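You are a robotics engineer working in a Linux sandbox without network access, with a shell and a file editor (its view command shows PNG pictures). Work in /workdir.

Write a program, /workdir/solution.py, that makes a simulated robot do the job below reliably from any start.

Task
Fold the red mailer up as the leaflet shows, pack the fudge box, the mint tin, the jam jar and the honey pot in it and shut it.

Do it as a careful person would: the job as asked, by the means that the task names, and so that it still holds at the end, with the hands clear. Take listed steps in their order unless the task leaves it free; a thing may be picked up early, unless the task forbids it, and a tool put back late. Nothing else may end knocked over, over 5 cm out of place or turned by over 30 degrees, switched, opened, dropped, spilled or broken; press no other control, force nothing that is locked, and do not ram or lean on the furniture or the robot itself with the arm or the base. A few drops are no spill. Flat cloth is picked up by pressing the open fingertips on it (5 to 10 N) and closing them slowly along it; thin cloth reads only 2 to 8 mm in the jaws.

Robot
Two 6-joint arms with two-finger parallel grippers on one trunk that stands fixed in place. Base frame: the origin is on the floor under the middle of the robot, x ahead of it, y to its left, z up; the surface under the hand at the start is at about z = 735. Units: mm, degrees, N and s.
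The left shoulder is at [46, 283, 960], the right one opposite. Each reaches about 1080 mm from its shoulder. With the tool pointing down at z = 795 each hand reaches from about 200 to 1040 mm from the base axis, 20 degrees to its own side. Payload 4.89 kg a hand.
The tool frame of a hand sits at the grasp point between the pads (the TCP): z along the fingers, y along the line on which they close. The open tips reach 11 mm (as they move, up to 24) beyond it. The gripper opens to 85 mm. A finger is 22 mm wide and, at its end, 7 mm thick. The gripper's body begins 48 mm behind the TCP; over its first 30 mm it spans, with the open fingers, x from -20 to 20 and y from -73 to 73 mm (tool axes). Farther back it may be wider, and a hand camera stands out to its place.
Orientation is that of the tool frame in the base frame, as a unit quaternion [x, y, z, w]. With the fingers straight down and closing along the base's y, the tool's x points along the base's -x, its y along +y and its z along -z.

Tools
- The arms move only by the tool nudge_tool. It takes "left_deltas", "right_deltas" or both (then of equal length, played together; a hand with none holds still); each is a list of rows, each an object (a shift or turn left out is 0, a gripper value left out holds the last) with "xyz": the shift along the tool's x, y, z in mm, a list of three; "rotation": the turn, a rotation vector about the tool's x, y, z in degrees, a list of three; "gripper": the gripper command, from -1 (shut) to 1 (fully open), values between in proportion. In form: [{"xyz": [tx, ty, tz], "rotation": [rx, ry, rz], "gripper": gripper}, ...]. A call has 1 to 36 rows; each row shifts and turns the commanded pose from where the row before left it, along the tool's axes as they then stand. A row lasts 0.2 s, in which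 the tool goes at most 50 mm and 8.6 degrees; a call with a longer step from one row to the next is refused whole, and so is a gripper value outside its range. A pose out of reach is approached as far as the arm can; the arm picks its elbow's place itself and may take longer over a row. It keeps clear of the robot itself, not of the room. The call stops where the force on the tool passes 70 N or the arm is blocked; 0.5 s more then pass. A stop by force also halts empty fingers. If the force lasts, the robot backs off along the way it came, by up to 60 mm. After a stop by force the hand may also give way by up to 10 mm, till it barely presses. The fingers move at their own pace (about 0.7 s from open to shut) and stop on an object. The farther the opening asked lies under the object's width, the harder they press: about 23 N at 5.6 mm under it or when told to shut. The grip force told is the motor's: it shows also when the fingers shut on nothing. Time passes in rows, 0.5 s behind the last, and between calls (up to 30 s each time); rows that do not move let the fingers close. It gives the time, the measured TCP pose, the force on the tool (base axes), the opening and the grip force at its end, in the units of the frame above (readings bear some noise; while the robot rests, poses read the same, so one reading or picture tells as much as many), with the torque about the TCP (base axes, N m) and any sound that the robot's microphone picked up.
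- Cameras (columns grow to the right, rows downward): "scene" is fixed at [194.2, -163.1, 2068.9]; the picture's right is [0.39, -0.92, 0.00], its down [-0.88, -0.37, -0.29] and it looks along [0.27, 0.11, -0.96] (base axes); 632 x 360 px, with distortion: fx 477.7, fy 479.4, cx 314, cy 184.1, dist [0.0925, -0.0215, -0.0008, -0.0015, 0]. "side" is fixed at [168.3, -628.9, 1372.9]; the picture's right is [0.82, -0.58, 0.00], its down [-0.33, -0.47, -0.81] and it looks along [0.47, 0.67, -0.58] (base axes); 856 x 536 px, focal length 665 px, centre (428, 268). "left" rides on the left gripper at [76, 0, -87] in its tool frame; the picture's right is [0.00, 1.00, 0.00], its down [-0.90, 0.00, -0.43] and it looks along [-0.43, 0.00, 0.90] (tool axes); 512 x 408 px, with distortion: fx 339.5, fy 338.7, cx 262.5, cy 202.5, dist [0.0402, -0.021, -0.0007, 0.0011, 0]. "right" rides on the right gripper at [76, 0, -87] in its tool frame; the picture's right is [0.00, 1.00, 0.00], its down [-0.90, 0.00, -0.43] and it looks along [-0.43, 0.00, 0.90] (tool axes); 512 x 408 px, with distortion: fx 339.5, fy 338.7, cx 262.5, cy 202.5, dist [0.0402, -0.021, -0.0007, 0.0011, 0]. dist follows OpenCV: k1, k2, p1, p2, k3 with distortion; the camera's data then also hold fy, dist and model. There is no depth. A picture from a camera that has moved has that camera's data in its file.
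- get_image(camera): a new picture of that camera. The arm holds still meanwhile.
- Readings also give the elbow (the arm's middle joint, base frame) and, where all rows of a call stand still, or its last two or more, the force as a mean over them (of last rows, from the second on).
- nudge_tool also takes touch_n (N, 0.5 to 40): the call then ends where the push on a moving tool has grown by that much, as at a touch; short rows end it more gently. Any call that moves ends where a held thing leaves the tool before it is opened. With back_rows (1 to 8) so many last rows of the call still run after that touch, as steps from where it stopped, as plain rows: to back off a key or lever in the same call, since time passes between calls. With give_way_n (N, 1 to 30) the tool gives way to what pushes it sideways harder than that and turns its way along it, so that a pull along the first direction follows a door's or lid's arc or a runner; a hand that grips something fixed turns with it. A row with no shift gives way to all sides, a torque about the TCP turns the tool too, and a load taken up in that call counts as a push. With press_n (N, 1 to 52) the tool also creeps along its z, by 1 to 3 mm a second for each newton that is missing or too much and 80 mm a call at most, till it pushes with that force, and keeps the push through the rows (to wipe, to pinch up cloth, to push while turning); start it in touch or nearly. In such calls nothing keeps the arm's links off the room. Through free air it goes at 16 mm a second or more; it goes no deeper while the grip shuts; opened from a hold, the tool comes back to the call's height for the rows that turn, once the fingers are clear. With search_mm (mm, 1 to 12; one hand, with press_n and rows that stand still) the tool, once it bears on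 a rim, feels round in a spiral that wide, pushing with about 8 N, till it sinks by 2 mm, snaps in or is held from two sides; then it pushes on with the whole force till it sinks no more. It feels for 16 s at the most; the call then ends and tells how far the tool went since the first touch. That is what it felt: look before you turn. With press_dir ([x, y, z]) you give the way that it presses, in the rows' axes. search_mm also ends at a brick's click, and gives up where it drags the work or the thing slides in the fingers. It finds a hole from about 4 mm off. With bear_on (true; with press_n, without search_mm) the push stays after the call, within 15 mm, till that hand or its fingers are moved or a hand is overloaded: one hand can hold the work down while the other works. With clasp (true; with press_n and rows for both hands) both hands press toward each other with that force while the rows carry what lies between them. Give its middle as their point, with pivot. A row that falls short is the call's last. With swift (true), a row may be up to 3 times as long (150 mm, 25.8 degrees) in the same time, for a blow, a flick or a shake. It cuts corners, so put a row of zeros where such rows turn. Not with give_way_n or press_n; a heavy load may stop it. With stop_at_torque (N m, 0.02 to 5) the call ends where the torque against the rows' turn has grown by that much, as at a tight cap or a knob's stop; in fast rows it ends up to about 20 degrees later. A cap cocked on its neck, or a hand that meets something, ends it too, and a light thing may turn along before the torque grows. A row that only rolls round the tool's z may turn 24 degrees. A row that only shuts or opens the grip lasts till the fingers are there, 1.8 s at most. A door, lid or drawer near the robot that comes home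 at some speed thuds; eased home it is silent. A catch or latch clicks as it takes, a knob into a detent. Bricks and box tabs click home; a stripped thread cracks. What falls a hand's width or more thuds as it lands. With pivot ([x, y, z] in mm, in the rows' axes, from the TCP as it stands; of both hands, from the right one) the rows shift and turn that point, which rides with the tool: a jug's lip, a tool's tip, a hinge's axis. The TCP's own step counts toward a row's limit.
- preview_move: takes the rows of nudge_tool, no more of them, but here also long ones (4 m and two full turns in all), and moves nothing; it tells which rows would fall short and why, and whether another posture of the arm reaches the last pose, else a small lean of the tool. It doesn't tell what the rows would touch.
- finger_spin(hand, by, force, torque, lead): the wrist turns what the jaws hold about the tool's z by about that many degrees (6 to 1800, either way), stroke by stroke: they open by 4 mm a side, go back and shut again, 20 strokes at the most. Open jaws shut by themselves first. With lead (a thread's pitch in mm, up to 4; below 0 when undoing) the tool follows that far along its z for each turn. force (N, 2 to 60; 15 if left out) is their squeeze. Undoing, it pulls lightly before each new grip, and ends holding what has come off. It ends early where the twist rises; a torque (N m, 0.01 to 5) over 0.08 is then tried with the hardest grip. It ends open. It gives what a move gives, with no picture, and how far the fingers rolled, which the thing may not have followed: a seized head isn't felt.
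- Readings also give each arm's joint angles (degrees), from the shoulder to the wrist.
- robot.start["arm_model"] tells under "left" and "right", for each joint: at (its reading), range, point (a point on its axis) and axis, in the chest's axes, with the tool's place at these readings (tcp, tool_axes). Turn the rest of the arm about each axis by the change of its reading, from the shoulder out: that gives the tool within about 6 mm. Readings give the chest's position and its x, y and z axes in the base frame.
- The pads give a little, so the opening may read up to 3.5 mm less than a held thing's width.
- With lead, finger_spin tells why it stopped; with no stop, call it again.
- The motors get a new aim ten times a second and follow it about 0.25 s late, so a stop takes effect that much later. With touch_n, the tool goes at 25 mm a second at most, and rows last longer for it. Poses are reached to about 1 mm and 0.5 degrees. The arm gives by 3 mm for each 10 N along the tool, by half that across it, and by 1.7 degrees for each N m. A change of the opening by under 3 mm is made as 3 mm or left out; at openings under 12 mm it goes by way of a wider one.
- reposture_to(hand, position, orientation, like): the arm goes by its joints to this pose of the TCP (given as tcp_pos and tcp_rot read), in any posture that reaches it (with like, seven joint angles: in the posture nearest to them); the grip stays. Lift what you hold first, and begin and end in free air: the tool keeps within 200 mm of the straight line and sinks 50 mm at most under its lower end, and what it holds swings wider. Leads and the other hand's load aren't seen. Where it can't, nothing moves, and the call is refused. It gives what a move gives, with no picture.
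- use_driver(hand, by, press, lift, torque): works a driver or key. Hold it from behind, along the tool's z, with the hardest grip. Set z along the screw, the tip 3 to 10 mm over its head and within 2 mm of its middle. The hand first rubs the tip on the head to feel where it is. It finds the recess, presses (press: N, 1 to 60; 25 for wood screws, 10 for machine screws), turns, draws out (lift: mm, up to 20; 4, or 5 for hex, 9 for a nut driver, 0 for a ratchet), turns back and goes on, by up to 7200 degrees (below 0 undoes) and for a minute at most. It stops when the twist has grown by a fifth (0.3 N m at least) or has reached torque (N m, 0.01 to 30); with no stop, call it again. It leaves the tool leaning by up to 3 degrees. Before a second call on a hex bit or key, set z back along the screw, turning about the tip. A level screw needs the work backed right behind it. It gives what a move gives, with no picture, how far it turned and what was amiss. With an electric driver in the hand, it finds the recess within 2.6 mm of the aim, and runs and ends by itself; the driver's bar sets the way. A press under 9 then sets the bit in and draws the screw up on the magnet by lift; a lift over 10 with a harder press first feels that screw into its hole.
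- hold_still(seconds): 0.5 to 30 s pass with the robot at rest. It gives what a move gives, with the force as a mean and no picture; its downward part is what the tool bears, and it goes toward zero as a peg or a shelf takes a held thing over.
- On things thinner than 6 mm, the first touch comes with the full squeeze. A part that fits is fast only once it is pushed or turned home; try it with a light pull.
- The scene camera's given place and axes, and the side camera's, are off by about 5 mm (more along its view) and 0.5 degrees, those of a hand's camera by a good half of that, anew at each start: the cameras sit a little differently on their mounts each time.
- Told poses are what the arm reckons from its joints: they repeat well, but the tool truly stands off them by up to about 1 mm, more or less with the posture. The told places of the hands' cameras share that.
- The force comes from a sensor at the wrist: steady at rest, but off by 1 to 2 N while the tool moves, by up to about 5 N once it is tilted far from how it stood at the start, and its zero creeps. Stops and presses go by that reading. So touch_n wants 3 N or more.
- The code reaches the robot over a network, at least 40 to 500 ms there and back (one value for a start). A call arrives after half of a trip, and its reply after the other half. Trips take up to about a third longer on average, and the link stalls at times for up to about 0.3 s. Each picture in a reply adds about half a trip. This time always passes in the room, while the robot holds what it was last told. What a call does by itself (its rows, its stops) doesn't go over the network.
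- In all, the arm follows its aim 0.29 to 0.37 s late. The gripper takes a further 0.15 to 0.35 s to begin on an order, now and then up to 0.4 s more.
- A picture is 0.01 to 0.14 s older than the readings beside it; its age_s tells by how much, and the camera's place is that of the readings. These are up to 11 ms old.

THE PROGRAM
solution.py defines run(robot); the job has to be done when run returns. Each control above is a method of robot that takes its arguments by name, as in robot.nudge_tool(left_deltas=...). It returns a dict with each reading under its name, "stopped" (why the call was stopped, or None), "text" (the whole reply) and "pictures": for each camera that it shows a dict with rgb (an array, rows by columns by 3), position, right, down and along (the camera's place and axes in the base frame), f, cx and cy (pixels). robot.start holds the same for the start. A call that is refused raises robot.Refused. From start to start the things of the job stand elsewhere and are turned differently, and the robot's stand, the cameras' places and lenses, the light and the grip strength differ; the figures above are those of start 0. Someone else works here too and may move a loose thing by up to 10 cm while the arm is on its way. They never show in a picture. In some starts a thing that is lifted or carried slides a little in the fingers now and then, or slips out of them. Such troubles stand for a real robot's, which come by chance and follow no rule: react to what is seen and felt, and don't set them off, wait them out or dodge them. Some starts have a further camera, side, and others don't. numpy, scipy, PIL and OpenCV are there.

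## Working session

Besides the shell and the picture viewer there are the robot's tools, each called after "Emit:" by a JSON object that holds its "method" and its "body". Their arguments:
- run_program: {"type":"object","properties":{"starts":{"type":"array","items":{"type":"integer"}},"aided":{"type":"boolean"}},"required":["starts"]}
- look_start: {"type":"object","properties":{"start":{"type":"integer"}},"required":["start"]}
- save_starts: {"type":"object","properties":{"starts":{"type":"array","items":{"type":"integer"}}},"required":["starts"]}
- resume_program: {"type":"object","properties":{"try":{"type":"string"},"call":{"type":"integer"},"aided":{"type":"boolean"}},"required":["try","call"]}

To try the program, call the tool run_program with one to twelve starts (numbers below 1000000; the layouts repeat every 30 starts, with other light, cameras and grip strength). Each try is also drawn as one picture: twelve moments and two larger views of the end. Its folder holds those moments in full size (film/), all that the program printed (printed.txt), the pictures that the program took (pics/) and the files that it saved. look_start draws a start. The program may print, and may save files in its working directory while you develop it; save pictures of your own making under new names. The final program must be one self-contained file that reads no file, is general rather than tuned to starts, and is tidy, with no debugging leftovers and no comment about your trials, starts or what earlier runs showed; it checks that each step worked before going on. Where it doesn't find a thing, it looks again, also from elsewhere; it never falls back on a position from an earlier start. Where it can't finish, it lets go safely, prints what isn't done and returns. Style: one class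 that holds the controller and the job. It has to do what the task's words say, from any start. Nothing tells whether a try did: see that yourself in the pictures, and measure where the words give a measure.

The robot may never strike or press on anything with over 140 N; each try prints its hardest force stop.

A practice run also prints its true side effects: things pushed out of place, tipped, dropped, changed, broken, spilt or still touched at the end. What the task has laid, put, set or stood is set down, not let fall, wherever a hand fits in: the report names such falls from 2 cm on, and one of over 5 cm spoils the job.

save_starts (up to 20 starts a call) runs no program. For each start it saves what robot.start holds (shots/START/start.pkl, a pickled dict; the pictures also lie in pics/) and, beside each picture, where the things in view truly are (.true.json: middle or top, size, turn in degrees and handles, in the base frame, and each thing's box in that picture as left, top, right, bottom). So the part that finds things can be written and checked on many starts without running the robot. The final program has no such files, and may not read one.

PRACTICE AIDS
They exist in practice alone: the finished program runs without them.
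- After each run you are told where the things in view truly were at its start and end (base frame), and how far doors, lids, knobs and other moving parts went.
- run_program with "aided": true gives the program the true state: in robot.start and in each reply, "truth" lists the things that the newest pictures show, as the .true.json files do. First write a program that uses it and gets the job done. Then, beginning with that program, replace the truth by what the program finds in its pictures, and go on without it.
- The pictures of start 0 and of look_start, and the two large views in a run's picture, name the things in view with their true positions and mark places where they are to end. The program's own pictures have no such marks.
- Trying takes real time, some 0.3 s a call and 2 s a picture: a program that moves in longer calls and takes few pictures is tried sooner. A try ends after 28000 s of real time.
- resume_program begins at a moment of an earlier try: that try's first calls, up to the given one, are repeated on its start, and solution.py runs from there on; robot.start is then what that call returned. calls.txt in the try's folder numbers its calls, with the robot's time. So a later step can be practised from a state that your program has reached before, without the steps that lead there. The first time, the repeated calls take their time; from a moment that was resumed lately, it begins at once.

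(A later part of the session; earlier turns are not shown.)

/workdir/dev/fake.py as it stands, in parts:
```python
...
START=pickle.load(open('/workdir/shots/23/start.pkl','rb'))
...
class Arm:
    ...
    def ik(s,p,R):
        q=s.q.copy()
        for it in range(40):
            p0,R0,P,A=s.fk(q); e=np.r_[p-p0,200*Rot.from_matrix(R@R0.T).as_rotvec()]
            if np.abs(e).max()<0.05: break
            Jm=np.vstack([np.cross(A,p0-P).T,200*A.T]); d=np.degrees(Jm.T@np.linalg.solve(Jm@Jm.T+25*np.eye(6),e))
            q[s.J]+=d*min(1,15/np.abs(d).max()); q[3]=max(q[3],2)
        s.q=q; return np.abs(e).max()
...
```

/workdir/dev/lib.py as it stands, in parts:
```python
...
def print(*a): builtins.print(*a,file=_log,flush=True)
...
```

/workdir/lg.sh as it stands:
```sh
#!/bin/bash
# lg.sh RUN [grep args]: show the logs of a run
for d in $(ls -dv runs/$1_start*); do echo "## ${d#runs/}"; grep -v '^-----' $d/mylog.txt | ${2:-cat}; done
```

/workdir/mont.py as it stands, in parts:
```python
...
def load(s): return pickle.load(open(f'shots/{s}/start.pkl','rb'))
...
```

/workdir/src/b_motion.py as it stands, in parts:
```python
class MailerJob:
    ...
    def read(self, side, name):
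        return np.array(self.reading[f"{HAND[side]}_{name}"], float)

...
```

```bash
cd /workdir && ./lg.sh 060 | grep -v "stop: set_down" | cut -c1-240 | head -150; ls runs | tail -8; ls runs/060_start1; nproc
```

```text
## 060_start0
   t60 c32 picked fudge box [ 611.8 -327.6   29.9] w 70.0
   t62 carried True [ 679. -350.] w 70.0
   t84 c45 picked honey pot [602.8 253.5 180. ] w 38.8
   t86 carried True [604. 400.] w 38.8
   t105 c58 picked mint tin [ 505.  -269.4  110.6] w 48.3
   t107 carried True [ 499. -410.] w 48.3
== t118 c66 blank box[536.7 -25.2 -54.7] err[-0.3 -0.2  0.3] tilt0 [221 249]/[222 249] 
== t133 c75 blank box[488.   -1.6 -89.6] err[-0.   0.4  0.4] tilt0 [236 235]/[237 237] 
== t221 c105 inspect:achieve['back wall'] box[487.1  -0.4 -90.3] err[ 0.1  0.6 -0.3] tilt0 [201 187]/[219 204] BW=89 TUCK=7/4 rBE=0/-16 lBE=0/-16
== t278 c128 inspect:achieve['front wall'] box[496.3   0.9 -88.6] err[ 0.3 -0.1 -0.6] tilt0 [137 139]/[209 215] FW=88 BW=88 TUCK=25/4 rFE=0/-15 rBE=0/-16 lFE=0/-15 lBE=0/-16
== t326 c145 inspect:achieve['right ears'] box[496.7   0.7 -88.6] err[-0.3  0.7  0.4] tilt0 [174 153]/[230 221] FW=80 BW=83 TUCK=26/4 rFE=94/96 rBE=90/96 lFE=0/-15 lBE=0/-16
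== t384 c164 inspect:achieve['left ears'] box[499.5   0.  -89.7] err[0.5 0.  0.3] tilt0 [184 182]/[231 230] FW=88 BW=84 TUCK=24/4 rFE=93/96 rBE=89/96 lFE=92/96 lBE=89/95
== t470 c199 inspect:achieve['left wall'] box[495.2  -0.4 -91.9] err[0.2 0.6 0.1] tilt0 [254 127]/[331 172] FW=88 BW=91 TUCK=6/4 rFE=93 rBE=90/96 lFE=92/90 lBE=85/90 lO=89/90 lT=91/87 lI=90/92
== t548 c233 inspect:achieve['right wall'] box[497.   -2.8 -92.7] err[-0.   0.2 -0.7] tilt0 [174 178]/[217 191] FW=89 BW=90 TUCK=3/4 rFE=93 rBE=89/90 rO=89/90 rT=98/87 rI=89 lFE=92 lBE=85 lO=89/90 lT=94/86 lI=92/93
   t564 c241 picked fudge box [ 678.9 -350.4   90. ] w 70.0
   t569 carried True [470.3 -17.6] w 70.0
   t588 c254 picked mint tin [ 498.6 -410.1  111. ] w 48.3
   t592 carried True [527.2  21.8] w 48.3
   t613 c267 picked jam jar [707.6 338.1  90. ] w 38.4
   t618 carried True [525.3 -39.2] w 38.4
   t637 c280 picked honey pot [603.7 399.5  90. ] w 38.8
   t641 carried True [475.1  43.2] w 38.8
== t652 c288 inspect:work['honey pot'] box[497.2  -2.7 -92.7] err[ 0.2  0.3 -0.7] tilt0 [195 179]/[217 185] FW=88 BW=90 TUCK=3/4 rFE=93 rBE=90/90 rO=88/90 rT=98/87 rI=88 lFE=92 lBE=85 lO=88/90 lT=95/86 lI=91/93
== t685 c300 inspect:achieve['right wing'] box[496.8  -3.9 -92.7] err[-0.2  0.1  0.3] tilt0 [220 198]/[235 203] FW=89 BW=88 TUCK=4/4 rW=93/95 rFE=93 rBE=89/90 rO=89/90 rT=99/87 rI=88/92 lFE=93 lBE=84 lO=89/90 lT=96/86 lI=90
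== t717 c311 inspect:achieve['left wing'] box[497.6  -2.5 -92.7] err[0.6 0.5 0.3] tilt0 [232 210]/[240 220] FW=89 BW=89 TUCK=3/4 rW=93/94 rFE=93 rBE=85/90 rO=89 rT=99/87 rI=87 lW=93/94 lFE=93 lBE=84/90 lO=89/90 lT=96/86 lI=90/93
   stop: crease_tuck shut_lid stopped in row 8 (right hand): the held thing left the tool; the commanded pose is now the measured one
== t778 c332 inspect:achieve['lid'] box[499.1   4.6 -92.9] err[0.1 0.6 0.1] tilt0 [252 216]/[255 220] FW=89 BW=89 LID=116 TUCK=90 rW=89/94 rFE=93 rBE=85/90 rO=88/90 rT=100/86 rI=86 lW=95/94 lFE=93/90 lBE=84/90 lO=88/90 lT=97/86 lI=90/94
!!! not achieved lid
real 939 robot 778
## 060_start1
   t58 c32 picked jam jar [480.  254.7  90. ] w 38.5
   t61 carried True [479. 400.] w 38.5
   t81 c45 picked honey pot [672.2 173.5  90. ] w 38.7
   t83 carried True [689. 280.] w 38.7
== t94 c53 blank box[ 499.8 -106.6  -61.5] err[-0.2  0.4  0.5] tilt0 [217 249]/[218 250] 
== t114 c62 blank box[439.   -0.8 -89.6] err[-0.   0.2  0.4] tilt0 [238 238]/[238 238] 
== t194 c91 inspect:achieve['back wall'] box[437.9  -0.3 -89.7] err[-0.1 -0.3  0.3] tilt0 [200 198]/[222 221] BW=87 LID=91/2 TUCK=35/4 rBE=0/-23 lBE=0/-23
!!! not achieved back wall
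== t248 c114 inspect:achieve['front wall'] box[446.4   0.5 -88.2] err[-0.6  0.5 -0.2] tilt0 [ 92 113]/[220 216] FW=89 BW=79 LID=107/1 TUCK=40/4 rFE=0/-17 rBE=0/-23 lFE=0/-17 lBE=0/-23
== t262 c121 inspect:push_back[] box[513.    2.8 -87.8] err[ 0.  -0.2  0.2] tilt0 [123 122]/[233 233] FW=89 BW=70 LID=112/1 TUCK=48/4 rFE=0/-17 rBE=0/-23 lFE=0/-17 lBE=0/-23
== t310 c138 inspect:achieve['right ears'] box[513.7   2.6 -87.9] err[-0.3 -0.4  0.1] tilt0 [171 148]/[248 224] FW=81 BW=65 LID=107/1 TUCK=46/4 rFE=93/93 rBE=90/96 lFE=0/-17 lBE=0/-23
== t367 c157 inspect:achieve['left ears'] box[515.1   2.3 -88.4] err[0.1 0.3 0.6] tilt0 [172 161]/[234 229] FW=89 BW=64 LID=112/1 TUCK=51/4 rFE=93/93 rBE=90/96 lFE=95/94 lBE=90/96
== t454 c194 inspect:achieve['left wall'] box[515.1   0.4 -89. ] err[0.1 0.4 0. ] tilt0 [178 154]/[230 216] FW=89 BW=88 LID=105/1 TUCK=49/4 rFE=94/93 rBE=90/95 lFE=95 lBE=90/90 lO=89/90 lT=90/87 lI=90/92
== t528 c226 inspect:achieve['right wall'] box[517.3   0.1 -89.5] err[0.3 0.1 0.5] tilt0 [117 134]/[190 204] FW=89 BW=83 LID=109/0 TUCK=46/4 rFE=94 rBE=90/90 rO=89/90 rT=91/88 rI=90/92 lFE=95 lBE=90 lO=89/90 lT=90/86 lI=90
   t544 c234 picked fudge box [ 465.1 -394.9  165.1] w 70.0
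   t549 carried True [491.5 -16.1] w 70.0
   t569 c247 picked mint tin [ 648.1 -473.5  127.6] w 48.4
   t574 carried True [546.1  26.3] w 48.4
   t595 c260 picked jam jar [479.5 400.3  90. ] w 38.5
   t600 carried True [547.6 -34.7] w 38.5
   t620 c273 picked honey pot [688.8 280.   90. ] w 38.7
   t624 carried True [493.   44.9] w 38.7
== t635 c281 inspect:work['honey pot'] box[518.2  -0.5 -89.7] err[ 1.2 -0.5  0.3] tilt0 [155 147]/[210 208] FW=88 BW=86 LID=108/0 TUCK=44/4 rFE=93 rBE=90/90 rO=89/90 rT=91/88 rI=90/92 lFE=95 lBE=90 lO=87/90 lT=90/86 lI=90
== t667 c293 inspect:achieve['right wing'] box[517.   -0.8 -89.5] err[0.  0.2 0.5] tilt0 [133 128]/[224 206] FW=89 BW=77 LID=111/-1 TUCK=45/4 rW=92/93 rFE=93 rBE=90/90 rO=89/90 rT=95/88 rI=92/92 lFE=95 lBE=90 lO=89/90 lT=90/86 lI=90
== t700 c305 inspect:achieve['left wing'] box[517.4  -1.  -89.5] err[ 0.4 -0.   0.5] tilt0 [162 144]/[237 205] FW=89 BW=71 LID=113/-1 TUCK=46/4 rW=92/93 rFE=93 rBE=90/90 rO=89/90 rT=95/87 rI=91 lW=92/92 lFE=95 lBE=90/90 lO=88/90 lT=91/86 lI
== t761 c327 inspect:achieve['lid'] box[518.2   0.3 -89.6] err[0.2 0.3 0.4] tilt0 [217 214]/[224 221] FW=89 BW=89 LID=121 TUCK=90 rW=90/93 rFE=93 rBE=90/90 rO=89/90 rT=95/87 rI=91/92 lW=90/92 lFE=96 lBE=89/90 lO=89/90 lT=93/86 lI=93/94
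!!! not achieved lid
real 964 robot 761
## 060_start3
   t52 c32 picked jam jar [536.4 240.4 135. ] w 38.8
   t54 carried True [536. 385.] w 38.8
   t73 c45 picked fudge box [ 761.1 -296.6   26.6] w 70.1
   t76 carried True [ 806. -350.] w 70.1
== t87 c53 blank box[673.9 -57.5  -0.5] err[-1.1  1.5 -0.5] tilt0 [249 225]/[249 225] 
== t104 c62 blank box[532.7 -24.  -90.1] err[-0.3  1.  -0.1] tilt0 [234 237]/[237 237] 
== t180 c92 inspect:achieve['back wall'] box[531.8 -22.9 -90.4] err[-1.2  1.1 -0.4] tilt0 [200 196]/[219 218] BW=88 LID=91/2 TUCK=35/4 rBE=0/-25 lBE=0/-25
!!! not achieved back wall
== t229 c115 inspect:achieve['front wall'] box[543.  -21.7 -88.2] err[ 0.   1.3 -0.2] tilt0 [101 102]/[222 279] FW=87 BW=93 LID=100/1 TUCK=37/4 rFE=0/-12 rBE=0/-25 lFE=0/-12 lBE=0/-25
== t275 c132 inspect:achieve['right ears'] box[543.4 -21.9 -88.3] err[-0.6  1.1 -0.3] tilt0 [152 134]/[257 233] FW=78 BW=96 LID=97/1 TUCK=45/4 rFE=93/98 rBE=90/95 lFE=0/-12 lBE=0/-25
== t327 c151 inspect:achieve['left ears'] box[545.7 -22.4 -89.1] err[-0.3  0.6 -0.1] tilt0 [160 154]/[245 232] FW=87 BW=86 LID=105/1 TUCK=50/4 rFE=93/98 rBE=89/95 lFE=92/92 lBE=89/97
Traceback (most recent call last):
<run_path>.Trouble: the fingers found no edge to push on

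== failed [547.0, -23.0, 736.0] -89.0 tilt 0 BW=86 FW=88 rBE=95 rFE=98
real 461 robot 344
## 060_start5
   t55 c32 picked jam jar [626.8 256.7  90. ] w 38.4
   t58 carried True [627. 355.] w 38.4
   t78 c45 picked honey pot [608.7 177.1 180. ] w 38.8
   t80 carried True [747. 265.] w 38.8
== t91 c53 blank box[634.5 -76.9 -57.9] err[-0.5  0.1  0.1] tilt0 [218 249]/[219 250] 
== t104 c62 blank box[637.9 -52.8 -87.6] err[-1.1  0.2  0.4] tilt0 [238 246]/[238 246] 
== t119 c71 blank box[624.6 -52.  -86.6] err[-0.4  1.   0.4] tilt0 [237 244]/[237 244] 
Traceback (most recent call last):
<run_path>.Trouble: the right hand fell short of its aim

== failed [625.0, -53.0, 737.0] -87.0 tilt 0 
real 133 robot 124
## 060_start7
   t69 c32 picked honey pot [603.7 354.9 135. ] w 38.8
   t72 carried True [522. 400.] w 38.8
   t96 c45 picked mint tin [ 454.9 -290.9  104.5] w 48.3
!! joints right [-24.6  17.9   0.  156.1 192.3  81.7 -23.4]
   t98 carried True [ 447. -410.] w 48.3
!! joints right [-24.7  22.7   0.  156.1 197.2  81.6 -23.4]
!! joints right [-24.7  22.7   0.  156.1 197.2  81.6 -23.4]
!! joints right [-24.8  -0.5   0.  153.8 171.7  81.6 -23.5]
   t122 c58 picked fudge box [ 585.  -204.1  116.6] w 69.9
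   t125 carried True [ 672. -320.] w 69.9
== t138 c66 blank box[497.9  -8.7  29.9] err[-0.1  0.3 -0.1] tilt0 [238 240]/[238 240] 
== t161 c75 blank box[486.6 -62.3 -13.8] err[-0.4  0.7  0.2] tilt0 [252 227]/[252 227] 
== t180 c84 blank box[437.3  -7.9 -82.6] err[-0.7  0.1 -0.6] tilt0 [237 241]/[237 243] 
== t200 c93 blank box[391.5  -0.4 -89.9] err[-0.5  0.6  0.1] tilt0 [237 239]/[237 241] 
== t294 c123 inspect:achieve['back wall'] box[390.7  -0.1 -90.3] err[-0.3 -0.1 -0.3] tilt0 [191 168]/[217 218] BW=85 LID=98/2 TUCK=24/4 rBE=0/-20 lBE=0/-20
!!! not achieved back wall
== t355 c146 inspect:achieve['front wall'] box[399.5   0.9 -88.8] err[-0.5  0.9  0.2] tilt0 [97 95]/[219 231] FW=89 BW=91 LID=104/1 TUCK=25/4 rFE=0/-17 rBE=0/-20 lFE=0/-17 lBE=0/-20
== t372 c153 inspect:push_back[] box[511.1   2.8 -88.9] err[0.1 0.8 0.1] tilt0 [144 150]/[257 295] FW=89 BW=91 LID=112/1 TUCK=29/4 rFE=0/-17 rBE=0/-20 lFE=0/-17 lBE=0/-20
== t424 c170 inspect:achieve['right ears'] box[511.7   2.7 -88.9] err[-0.3  0.7  0.1] tilt0 [150 152]/[246 254] FW=81 BW=89 LID=109/1 TUCK=29/4 rFE=95/96 rBE=89/97 lFE=0/-17 lBE=0/-20
== t485 c189 inspect:achieve['left ears'] box[513.3   2.3 -89.6] err[-0.7  0.3  0.4] tilt0 [163 160]/[243 246] FW=89 BW=85 LID=115/0 TUCK=32/4 rFE=95/96 rBE=89/97 lFE=91/96 lBE=89/96
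== t581 c224 inspect:achieve['left wall'] box[512.4   0.1 -90.7] err[ 0.4  0.1 -0.7] tilt0 [200 169]/[269 235] FW=89 BW=91 LID=112/1 TUCK=31/4 rFE=94/96 rBE=90/96 lFE=91 lBE=84/90 lO=89/90 lT=91/86 lI=90/93
== t664 c256 inspect:achieve['right wall'] box[514.    0.2 -91.9] err[-0.   0.2  0.1] tilt0 [159  92]/[196 206] FW=89 BW=88 LID=119/-0 TUCK=21/4 rFE=94 rBE=89/90 rO=89/90 rT=90/86 rI=90 lFE=91 lBE=83 lO=89/90 lT=91/85 lI=90/94
   t683 c264 picked fudge box [ 672.2 -320.6   90. ] w 69.9
   t688 carried True [487.5 -14.9] w 69.9
!! joints right [-24.4   6.7   0.  154.9 180.1  81.8 -23.4]
!! joints right [-24.4  11.6   0.  155.5 185.5  81.8 -23.4]
!! joints right [-24.5  22.8   0.  156.  197.2  81.8 -23.4]
!! joints right [-24.5  22.7   0.  156.  197.2  81.8 -23.4]
!! joints right [-24.5  17.9   0.  155.9 192.2  81.8 -23.4]
   t711 c277 picked mint tin [ 447.5 -409.   104.9] w 48.3
   t716 carried True [543.9  25.2] w 48.3
   t740 c290 picked jam jar [627.8 448.3  90. ] w 38.8
   t745 carried True [542.8 -35.8] w 38.8
   t769 c303 picked honey pot [522.2 399.9  90. ] w 38.8
   t773 carried True [491.5  46. ] w 38.8
== t786 c311 inspect:work['honey pot'] box[514.3   0.2 -92.1] err[ 0.3  0.2 -0.1] tilt0 [168 106]/[203 213] FW=89 BW=88 LID=121/-0 TUCK=13/4 rFE=94 rBE=89/90 rO=88/90 rT=90/86 rI=90 lFE=92 lBE=80 lO=89/90 lT=92/85 lI=90/94
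== t822 c323 inspect:achieve['right wing'] box[513.   -0.5 -91.4] err[-0.   1.5 -0.4] tilt0 [138 129]/[204 206] FW=89 BW=75 LID=127/-1 TUCK=12/4 rW=88/93 rFE=94 rBE=89/90 rO=88/90 rT=91/86 rI=90 lFE=92 lBE=80/90 lO=89/90 lT=92/85 lI=90
== t856 c334 inspect:achieve['left wing'] box[513.6  -0.5 -91.5] err[ 0.6  0.5 -0.5] tilt0 [143 143]/[206 226] FW=89 BW=74 LID=127/-1 TUCK=13/4 rW=88/93 rFE=94 rBE=90/90 rO=89/90 rT=91/86 rI=90 lW=93/92 lFE=92 lBE=79/90 lO=89/90 lT=95/85 lI
== t925 c356 inspect:achieve['lid'] box[514.7   0.3 -91.4] err[-0.3  0.3 -0.4] tilt0 [232 213]/[233 217] FW=89 BW=89 LID=117 TUCK=90 rW=88/93 rFE=94 rBE=85/90 rO=89/90 rT=94/85 rI=92/94 lW=92/92 lFE=92 lBE=83/90 lO=89/90 lT=96/85 lI=91/95
!!! not achieved lid
real 1183 robot 925
## 060_start18
   t60 c32 picked honey pot [572.  312.5 180. ] w 38.5
059_start8
059_start9
060_start0
060_start1
060_start18
060_start3
060_start5
060_start7
calls.txt
film
film.png
moves.txt
mylog.txt
pics
printed.txt
shots.pkl
solution.py
2
```

```bash
cd /workdir && for s in 3 0 1 7; do echo "## $s"; grep -n "raise_edge" runs/060_start$s/moves.txt | cut -c1-150 | sed -n '1,40p' | awk 'NR<=6 || NR>=11'; done
```

```text
## 3
52:c65 raise_edge t113.6 R tip[43.4 314.7  3.7] e[-1.5 -0.9 0.7] F[0.5 0.7 -0.2] w0.0 
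53:c66 raise_edge t115.3 R tip[44. 314.6  0.3] e[0. 0. 0.] F[0. -1.9 3.9] w0.0 
54:c67 raise_edge t116.1 R tip[44.2 311.6  0.3] e[0.2 0.9 -0.5] F[0.1 2.7 2.9] w0.0 
55:c68 raise_edge t118.0 R tip[44. 306.7  0.3] e[0. 0. 0.] F[-1.5 10.  1.9] w0.0 
56:c69 raise_edge t119.9 R tip[44.1 306.2  0.3] e[0. 0. 0.] F[-1.7 11.8 1.6] w0.0 
57:c70 raise_edge t125.2 R tip[44.7 265.3 54.8] e[0.7 -0.4 3.6] F[2.5 6.8 7.7] w0.0 
84:c100 raise_edge t198.6 R tip[23.1 -96.9 40.3] e[-1.  2.5 1. ] F[-1.4 -5.4 2. ] w0.0 
127:c155 raise_edge t337.5 L tip[245.6 -0.  3. ] e[1.6 0. -0. ] F[0.3 1.2 1.3] w0.0 
128:c156 raise_edge t339.2 L tip[245.4 -0.8  1.1] e[-0. 0. 0.] F[0.2 0.6 1. ] w0.0 
129:c157 raise_edge t340.0 L tip[241.9 -0.5  1.3] e[0.4 0.3 -0.3] F[-0.3 0.1 0.1] w0.0 
130:c158 raise_edge t341.9 L tip[228.7  0.4  2.6] e[-0. 0. 0.] F[1.1 -0.1 3. ] w0.0 
131:c159 raise_edge t343.8 L tip[220.  0.1  2.7] e[-0. 0. 0.] F[2. 0.8 3.9] w0.0 
140:  line 753, in raise_edge
## 0
66:c78 raise_edge t145.5 R tip[45.2 314.6  3.7] e[0.4 -1.  0.7] F[0.2 -0.  0.1] w0.0 
67:c79 raise_edge t147.4 R tip[44.7 314.5 -0.2] e[0. 0. 0.] F[1.2 -1.8 4.5] w0.0 
68:c80 raise_edge t148.4 R tip[45.3 311.9 -0.4] e[0.6 1.3 -0.7] F[-0.1 3.  4.3] w0.0 
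69:c81 raise_edge t150.5 R tip[45.4 306.6 -0.3] e[0. 0. 0.] F[0.5 9.7 2.3] w0.0 
70:c82 raise_edge t153.4 R tip[45.5 305.6 -0.3] e[0. 0. 0.] F[0.1 12.4 1.1] w0.0 
71:c83 raise_edge t159.5 R tip[45.8 264.4 54.2] e[0.2 -0.7 3.6] F[2.1 6.7 10.2] w0.0 
97:c113 raise_edge t243.4 R tip[23.4 -98.6 39.7] e[-0.3 2.6 0.9] F[-2.3 -5.1 2.6] w0.0 
140:c168 raise_edge t395.1 L tip[243.6  0.3  2.2] e[-0.2 0.4 -0.8] F[0.5 0.7 0.8] w0.0 
141:c169 raise_edge t397.0 L tip[243.9  0.2  0.4] e[-0. 0. 0.] F[-0.  0.3 0.8] w0.0 
142:c170 raise_edge t398.0 L tip[239.9  0.2  0.7] e[-0.1 -0. -0.2] F[0.7 0.2 0.7] w0.0 
143:c171 raise_edge t400.1 L tip[233.6 -0.2  0.4] e[-0. 0. 0.] F[12.2 -0.1 0.6] w0.0 
144:c172 raise_edge t405.5 L tip[187.5 -0.1 60.4] e[-2. -0.1 2.2] F[3.3 -1.3 4.6] w0.0 
145:c173 raise_edge t407.4 L tip[215.8 -0.3 75.2] e[-2.6 -0.3 -0.2] F[0.3 0.3 0.4] w0.0 
172:c203 raise_edge t482.3 R tip[244.1 -0.1  3.4] e[0.1 -0.2 0.4] F[-0.2 -0.2 -0.1] w0.0 
173:c204 raise_edge t484.2 R tip[244.1 -0.8 -0.2] e[0. 0. 0.] F[-1.4 -4.3 7.7] w0.0 
174:c205 raise_edge t485.2 R tip[241.4 -0.4 -0.1] e[1.2 0.4 -0.4] F[2.2 -1.8 5.8] w0.0 
175:c206 raise_edge t487.3 R tip[235.1  0.3 -0.2] e[0. 0. 0.] F[5.7 -1.2 5. ] w0.0 
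176:c207 raise_edge t489.4 R tip[233.8  0.3 -0.2] e[0. 0. 0.] F[13.1 -0.9 5.4] w0.0 
177:c208 raise_edge t494.8 R tip[187.5  0.6 59.3] e[-2.2 0.3 1.7] F[4.5 -1.  8.2] w0.0 
178:c209 raise_edge t496.7 R tip[215.3  0.1 72.4] e[-3.3 -0.1 -2.4] F[-0.4 -0.5 -0.5] w0.0 
## 1
52:c65 raise_edge t124.9 R tip[46.2 315.5  2.9] e[1.2 -0. -0.1] F[0.3 0.1 -0.7] w0.0 
53:c66 raise_edge t126.7 R tip[46.2 315.5  0.5] e[0. 0. 0.] F[0.7 -0.9 3.8] w0.0 
54:c67 raise_edge t127.8 R tip[46.6 313.3  0.4] e[0.4 1.7 -0.6] F[-0.7 2.2 4.2] w0.0 
55:c68 raise_edge t129.8 R tip[46.4 307.2  0.6] e[0. 0. 0.] F[-0.5 11.1 1.7] w0.0 
56:c69 raise_edge t135.3 R tip[46.7 266.2 55.1] e[0.2 -0.4 3.6] F[0.7 7.1 7.6] w0.0 
57:c70 raise_edge t137.2 R tip[46.2 289.  65.2] e[-0.3 -2.9 -2.4] F[-0. -0.3 -0.9] w0.0 
132:c161 raise_edge t378.7 L tip[244.8 -0.8  2.1] e[0.8 -0.7 -0.9] F[0.7 0.9 0.6] w0.0 
133:c162 raise_edge t380.6 L tip[244.3  0.  -0.2] e[-0. 0. 0.] F[0.8 0.5 4.6] w0.0 
134:c163 raise_edge t381.6 L tip[240.8 -0.  -0.1] e[0.5 0. -0.4] F[2.7 0.8 4.9] w0.0 
135:c164 raise_edge t383.6 L tip[234.5  0.6 -0.2] e[-0. 0. 0.] F[8.4 -1.5 5.4] w0.0 
136:c165 raise_edge t385.7 L tip[234.  0.5 -0.2] e[-0. 0. 0.] F[12.  1.3 4.7] w0.0 
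137:c166 raise_edge t391.1 L tip[187.1  0.1 59.8] e[-2.7 -0.5 2.2] F[4.6 0.3 8.1] w0.0 
138:c167 raise_edge t393.0 L tip[216.  -0.1 74. ] e[-2.7 -0.6 -0.8] F[0.1 0.5 -0.3] w0.0 
165:c198 raise_edge t465.8 R tip[244.6 -0.4  3.6] e[0.7 -0.4 0.6] F[0.4 -0.  0.3] w0.0 
166:c199 raise_edge t467.7 R tip[244.8  0.3  0.4] e[0. 0. 0.] F[1.1 0.1 3.7] w0.0 
167:c200 raise_edge t468.9 R tip[241.3 -0.3  0.3] e[0.5 -0.6 -0.6] F[3. -1. 4.] w0.0 
168:c201 raise_edge t470.9 R tip[240.1  0.2  0.3] e[0. 0. 0.] F[12.4 -2.5 4.7] w0.0 
169:c202 raise_edge t476.4 R tip[193.4  0.1 57.5] e[-2.5 -0.1 -0.6] F[2.3 0.3 0.9] w0.0 
170:c203 raise_edge t479.1 R tip[222.3  0.1 73.5] e[-2.6 -0.1 -1.8] F[0.4 -0.2 0. ] w0.0 
## 7
82:c96 raise_edge t214.5 R tip[44.6 315.3  3.4] e[-0.4 -0.3 0.4] F[-0.2 -0.6 -0.5] w0.0 
83:c97 raise_edge t216.7 R tip[44.5 315.3 -0.2] e[0. 0. 0.] F[1.1 -3.6 5.2] w0.0 
84:c98 raise_edge t218.1 R tip[44.7 313.1 -0.1] e[0.2 1.7 -0.4] F[-0.9 2.8 4.4] w0.0 
85:c99 raise_edge t220.4 R tip[44.9 306.7  0.1] e[0. 0. 0.] F[0.9 10.4 2.7] w0.0 
86:c100 raise_edge t222.7 R tip[45. 306.2 -0.1] e[0. 0. 0.] F[0.4 12.  2.2] w0.0 
87:c101 raise_edge t228.6 R tip[45.1 265.2 54.2] e[0.1 -0.4 3.4] F[-0.2 5.9 8.3] w0.0 
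114:c131 raise_edge t317.9 R tip[23.8 -98.7 38.9] e[-0.2 1.8 1. ] F[1.1 -6.2 2.6] w0.0 
163:c193 raise_edge t498.3 L tip[244.7 -0.3  3.5] e[0.6 -0.2 0.5] F[-0.2 -0.2 0.2] w0.0 
164:c194 raise_edge t500.4 L tip[243.9 -0.7 -0.8] e[-0. 0. 0.] F[0.1 -2.5 4.3] w0.0 
165:c195 raise_edge t501.9 L tip[240.4 -0.4 -0.5] e[0.5 0.3 -0.2] F[2.1 0. 2.7] w0.0 
166:c196 raise_edge t504.2 L tip[234.5 -0.4 -0.5] e[-0. 0. 0.] F[7.5 0.5 2.7] w0.0 
167:c197 raise_edge t506.6 L tip[233.9 -0.3 -0.5] e[-0. 0. 0.] F[11.6 -0.4 3.4] w0.0 
168:c198 raise_edge t512.3 L tip[186.7 -0.1 59.5] e[-3.  0.1 2.2] F[3.8 -1.  7.6] w0.0 
169:c199 raise_edge t514.5 L tip[215.7 -1.  74.1] e[-3. -0.8 -0.4] F[-0.1 -0. -0.1] w0.0 
196:c228 raise_edge t595.9 R tip[244.2 -0.  3.1] e[0.3 0.1 0.1] F[0.9 -0.9 -0.4] w0.0 
197:c229 raise_edge t598.1 R tip[244.1 -0.  -0.3] e[0. 0. 0.] F[1.1 -1.5 6.5] w0.0 
198:c230 raise_edge t599.5 R tip[240.8  0.5 -0.2] e[0.6 0.6 -0.4] F[3.6 -1.2 4.4] w0.0 
199:c231 raise_edge t601.8 R tip[239.4  0.3 -0.3] e[0. 0. 0.] F[12.  0.  4.7] w0.0 
200:c232 raise_edge t607.6 R tip[192.5 -0.1 56. ] e[-2.7 -0.5 -1.5] F[3.1 1.5 1. ] w0.0 
201:c233 raise_edge t610.7 R tip[221.1  0.3 71.9] e[-3.1 -0. -2.8] F[0.7 0.1 -1.1] w0.0 
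```

```bash
cd /workdir && tail -12 runs/060_start18/mylog.txt | cut -c1-200; tail -3 runs/060_start18/calls.txt | cut -c1-400; python3 - <<'E'
import json,glob,numpy as np
for s in range(30):
    T={}
    for f in glob.glob(f'shots/{s}/*.true.json')+glob.glob(f'shots/{s}/pics/*.true.json'):
        d=json.load(open(f))
        for t in (d if isinstance(d,list) else d.get('things',d.get('truth',[]))): T[t['name']]=t
    if s==0: print(list(T))
    print(s,' '.join(f"{n[:5]}{[round(v) for v in T[n]['centre'][:2]]}{round(T[n].get('yaw',0)) if n in('red mailer','fudge box') else ''}" for n in('red mailer','fudge box','mint tin','jam jar','honey pot','leaflet') if n in T))
E
```

```text
  line 1115, in work
  line 691, in line_up_blank
  line 687, in clear_way
  line 1001, in shift_treat
  line 1220, in carry
  line 987, in carry
  line 1156, in move
  line 469, in move
<run_path>.Trouble: the left hand fell short of its aim

== failed [607.0, -13.0, 736.0] 99.0 tilt 0 
real 113 robot 108
59 108.4 s nudge_tool
60 108.7 s get_image
61 109.1 s get_image
['red mailer', 'fudge box', 'red mailer inside', 'mint tin', 'jam jar', 'honey pot', 'red mailer left lid wing', 'red mailer left back ear', 'red mailer lid', 'red mailer tuck flap', 'red mailer back wall', 'red mailer left wall top', 'red mailer left inner wall', 'red mailer left outer wall', 'red mailer right inner wall', 'red mailer right wall top']
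0 red m[537, -25]-55 fudge[611, -328]-150 mint [505, -269] jam j[706, 338] honey[602, 253]
1 red m[500, -107]-62 fudge[462, -394]-15 mint [647, -473] jam j[480, 255] honey[672, 173]
2 red m[613, 68]-81 fudge[650, -288]8 mint [505, -169] jam j[618, 381] honey[487, 344]
3 red m[675, -59]0 fudge[763, -297]-153 mint [708, -396] jam j[535, 239] honey[701, 291]
4 red m[673, -16]59 fudge[474, -446]-54 mint [690, -382] jam j[433, 235] honey[533, 309]
5 red m[635, -77]-58 fudge[617, -511]27 mint [837, -344] jam j[627, 256] honey[610, 177]
6 red m[542, 92]-78 fudge[472, -282]-122 mint [700, -342] jam j[788, 281] honey[697, 393]
7 red m[498, -9]30 fudge[586, -204]-63 mint [455, -291] jam j[627, 448] honey[603, 355]
8 red m[634, -87]-23 fudge[445, -455]163 mint [758, -290] jam j[659, 313] honey[509, 289]
9 red m[649, 21]-42 fudge[500, -192]-137 mint [599, -370] jam j[594, 328] honey[632, 414]
10 red m[665, 45]-160 fudge[634, -293]-12 mint [516, -197] jam j[507, 243] honey[616, 383]
11 red m[490, -7]-120 fudge[703, -290]11 mint [458, -264] jam j[430, 208] honey[628, 238]
12 red m[547, -91]-13 fudge[581, -454]-105 mint [729, -276] jam j[701, 261] honey[554, 241]
13 red m[646, 82]-174 fudge[471, -294]-168 mint [457, -109] jam j[727, 452] honey[529, 441]
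14 red m[553, -126]8 fudge[670, -396]98 mint [581, -334] jam j[480, 210] honey[529, 375]
15 red m[468, -28]-119 fudge[649, -363]-164 mint [644, -280] jam j[423, 309] honey[624, 281]
16 red m[558, 51]-82 fudge[451, -223]-34 mint [655, -218] jam j[443, 316] honey[731, 262]
17 red m[484, -23]-87 fudge[399, -291]69 mint [447, -459] jam j[398, 224] honey[472, 334]
18 red m[607, -13]99 fudge[530, -286]57 mint [521, -416] jam j[420, 199] honey[573, 313]
19 red m[710, -22]-18 fudge[613, -211]-46 mint [621, -401] jam j[515, 185] honey[529, 480]
20 red m[618, -79]-122 fudge[509, -356]-97 mint [644, -367] jam j[692, 266] honey[550, 293]
21 red m[573, -70]-68 fudge[490, -489]176 mint [568, -407] jam j[426, 145] honey[536, 183]
22 red m[678, -37]-73 fudge[613, -371]151 mint [731, -385] jam j[787, 156] honey[603, 346]
23 red m[612, -38]-102 fudge[820, -294]84 mint [570, -405] jam j[611, 277] honey[839, 176]
24 red m[632, -33]-106 fudge[790, -281]-128 mint [729, -393] jam j[521, 284] honey[605, 283]
25 red m[426, -87]-104 fudge[613, -439]48 mint [496, -323] jam j[363, 159] honey[412, 335] leafl[892, -45]
26 red m[703, 75]21 fudge[806, -176]130 mint [698, -155] jam j[827, 285] honey[694, 442]
27 red m[586, 3]-116 fudge[554, -336]37 mint [686, -459] jam j[596, 293] honey[789, 211]
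28 red m[606, -190]-26 fudge[450, -344]-132 mint [625, -449] jam j[403, 90] honey[584, 137]
29 red m[627, -70]-105 fudge[595, -334]157 mint [857, -343] jam j[640, 252] honey[785, 184]
```

```bash
cd /workdir && cat > /tmp/reach.py <<'E'
import sys; sys.path.insert(0,'dev')
from fake import *
g={}; exec(open('src/a_head.py').read(),g)
for h in (0,60,130,250):
  for lean,yaw in (((0,0),0),((0,0),90),((-20,0),0),((-10,0),0)):
    out=[]
    for y in (420,250,0,-100):
        ok=[]
        for sweep in (np.arange(600,1100,5),np.arange(600,150,-5)):
            a=Arm(START['arm_model']['left']); last=None
            for x in sweep:
                e=a.ik(np.array([x,y,735+h+15.]),g['attitude'](np.array(lean,float),-yaw)); e=a.ik(np.array([x,y,735+h+15.]),g['attitude'](np.array(lean,float),-yaw))
                if e>0.5 or a.q[3]<18 or a.q[3]>158: break
                last=x
            ok.append((last,round(np.hypot(last-60,y-420))) if last else None)
        out.append(f"y{y}:{ok}")
    print(h,lean,yaw,*out)
E
python3 /tmp/reach.py | sed 's/np.int64//g; s/[()]//g'
```

```text
0 0, 0 0 y420:[975, 915, 350, 290] y250:[960, 916, 295, 290] y0:[870, 912, 155, 431] y-100:[810, 913, 155, 529]
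0 0, 0 90 y420:[975, 915, 350, 290] y250:[960, 916, 295, 290] y0:[870, 912, 155, 431] y-100:[810, 913, 155, 529]
0 -20, 0 0 y420:[1050, 990, 430, 370] y250:[1035, 990, 375, 358] y0:[950, 984, 155, 431] y-100:[890, 979, 155, 529]
0 -10, 0 0 y420:[1015, 955, 395, 335] y250:[1000, 955, 340, 328] y0:[915, 953, 155, 431] y-100:[855, 950, 155, 529]
60 0, 0 0 y420:[970, 910, 330, 270] y250:[955, 911, 265, 266] y0:[865, 908, 155, 431] y-100:[805, 909, 155, 529]
60 0, 0 90 y420:[970, 910, 330, 270] y250:[955, 911, 265, 266] y0:[865, 908, 155, 431] y-100:[805, 909, 155, 529]
60 -20, 0 0 y420:[1050, 990, 425, 365] y250:[1035, 990, 370, 354] y0:[950, 984, 155, 431] y-100:[890, 979, 155, 529]
60 -10, 0 0 y420:[1010, 950, 380, 320] y250:[995, 950, 320, 311] y0:[910, 948, 155, 431] y-100:[850, 946, 155, 529]
130 0, 0 0 y420:[960, 900, 195, 135] y250:[940, 896, 155, 195] y0:[855, 899, 155, 431] y-100:[795, 900, 155, 529]
130 0, 0 90 y420:[960, 900, 195, 135] y250:[940, 896, 155, 195] y0:[855, 899, 155, 431] y-100:[795, 900, 155, 529]
130 -20, 0 0 y420:[1045, 985, 390, 330] y250:[1025, 980, 320, 311] y0:[940, 975, 155, 431] y-100:[880, 971, 155, 529]
130 -10, 0 0 y420:[1005, 945, 315, 255] y250:[985, 940, 240, 248] y0:[900, 939, 155, 431] y-100:[840, 937, 155, 529]
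250 0, 0 0 y420:[925, 865, 195, 135] y250:[905, 862, 155, 195] y0:[815, 864, 155, 431] y-100:[750, 864, 155, 529]
250 0, 0 90 y420:[925, 865, 195, 135] y250:[905, 862, 155, 195] y0:[815, 864, 155, 431] y-100:[750, 864, 155, 529]
250 -20, 0 0 y420:[1015, 955, 280, 220] y250:[1000, 955, 155, 195] y0:[910, 948, 155, 431] y-100:[845, 942, 155, 529]
250 -10, 0 0 y420:[970, 910, 235, 175] y250:[955, 911, 155, 195] y0:[865, 908, 155, 431] y-100:[800, 904, 155, 529]
```

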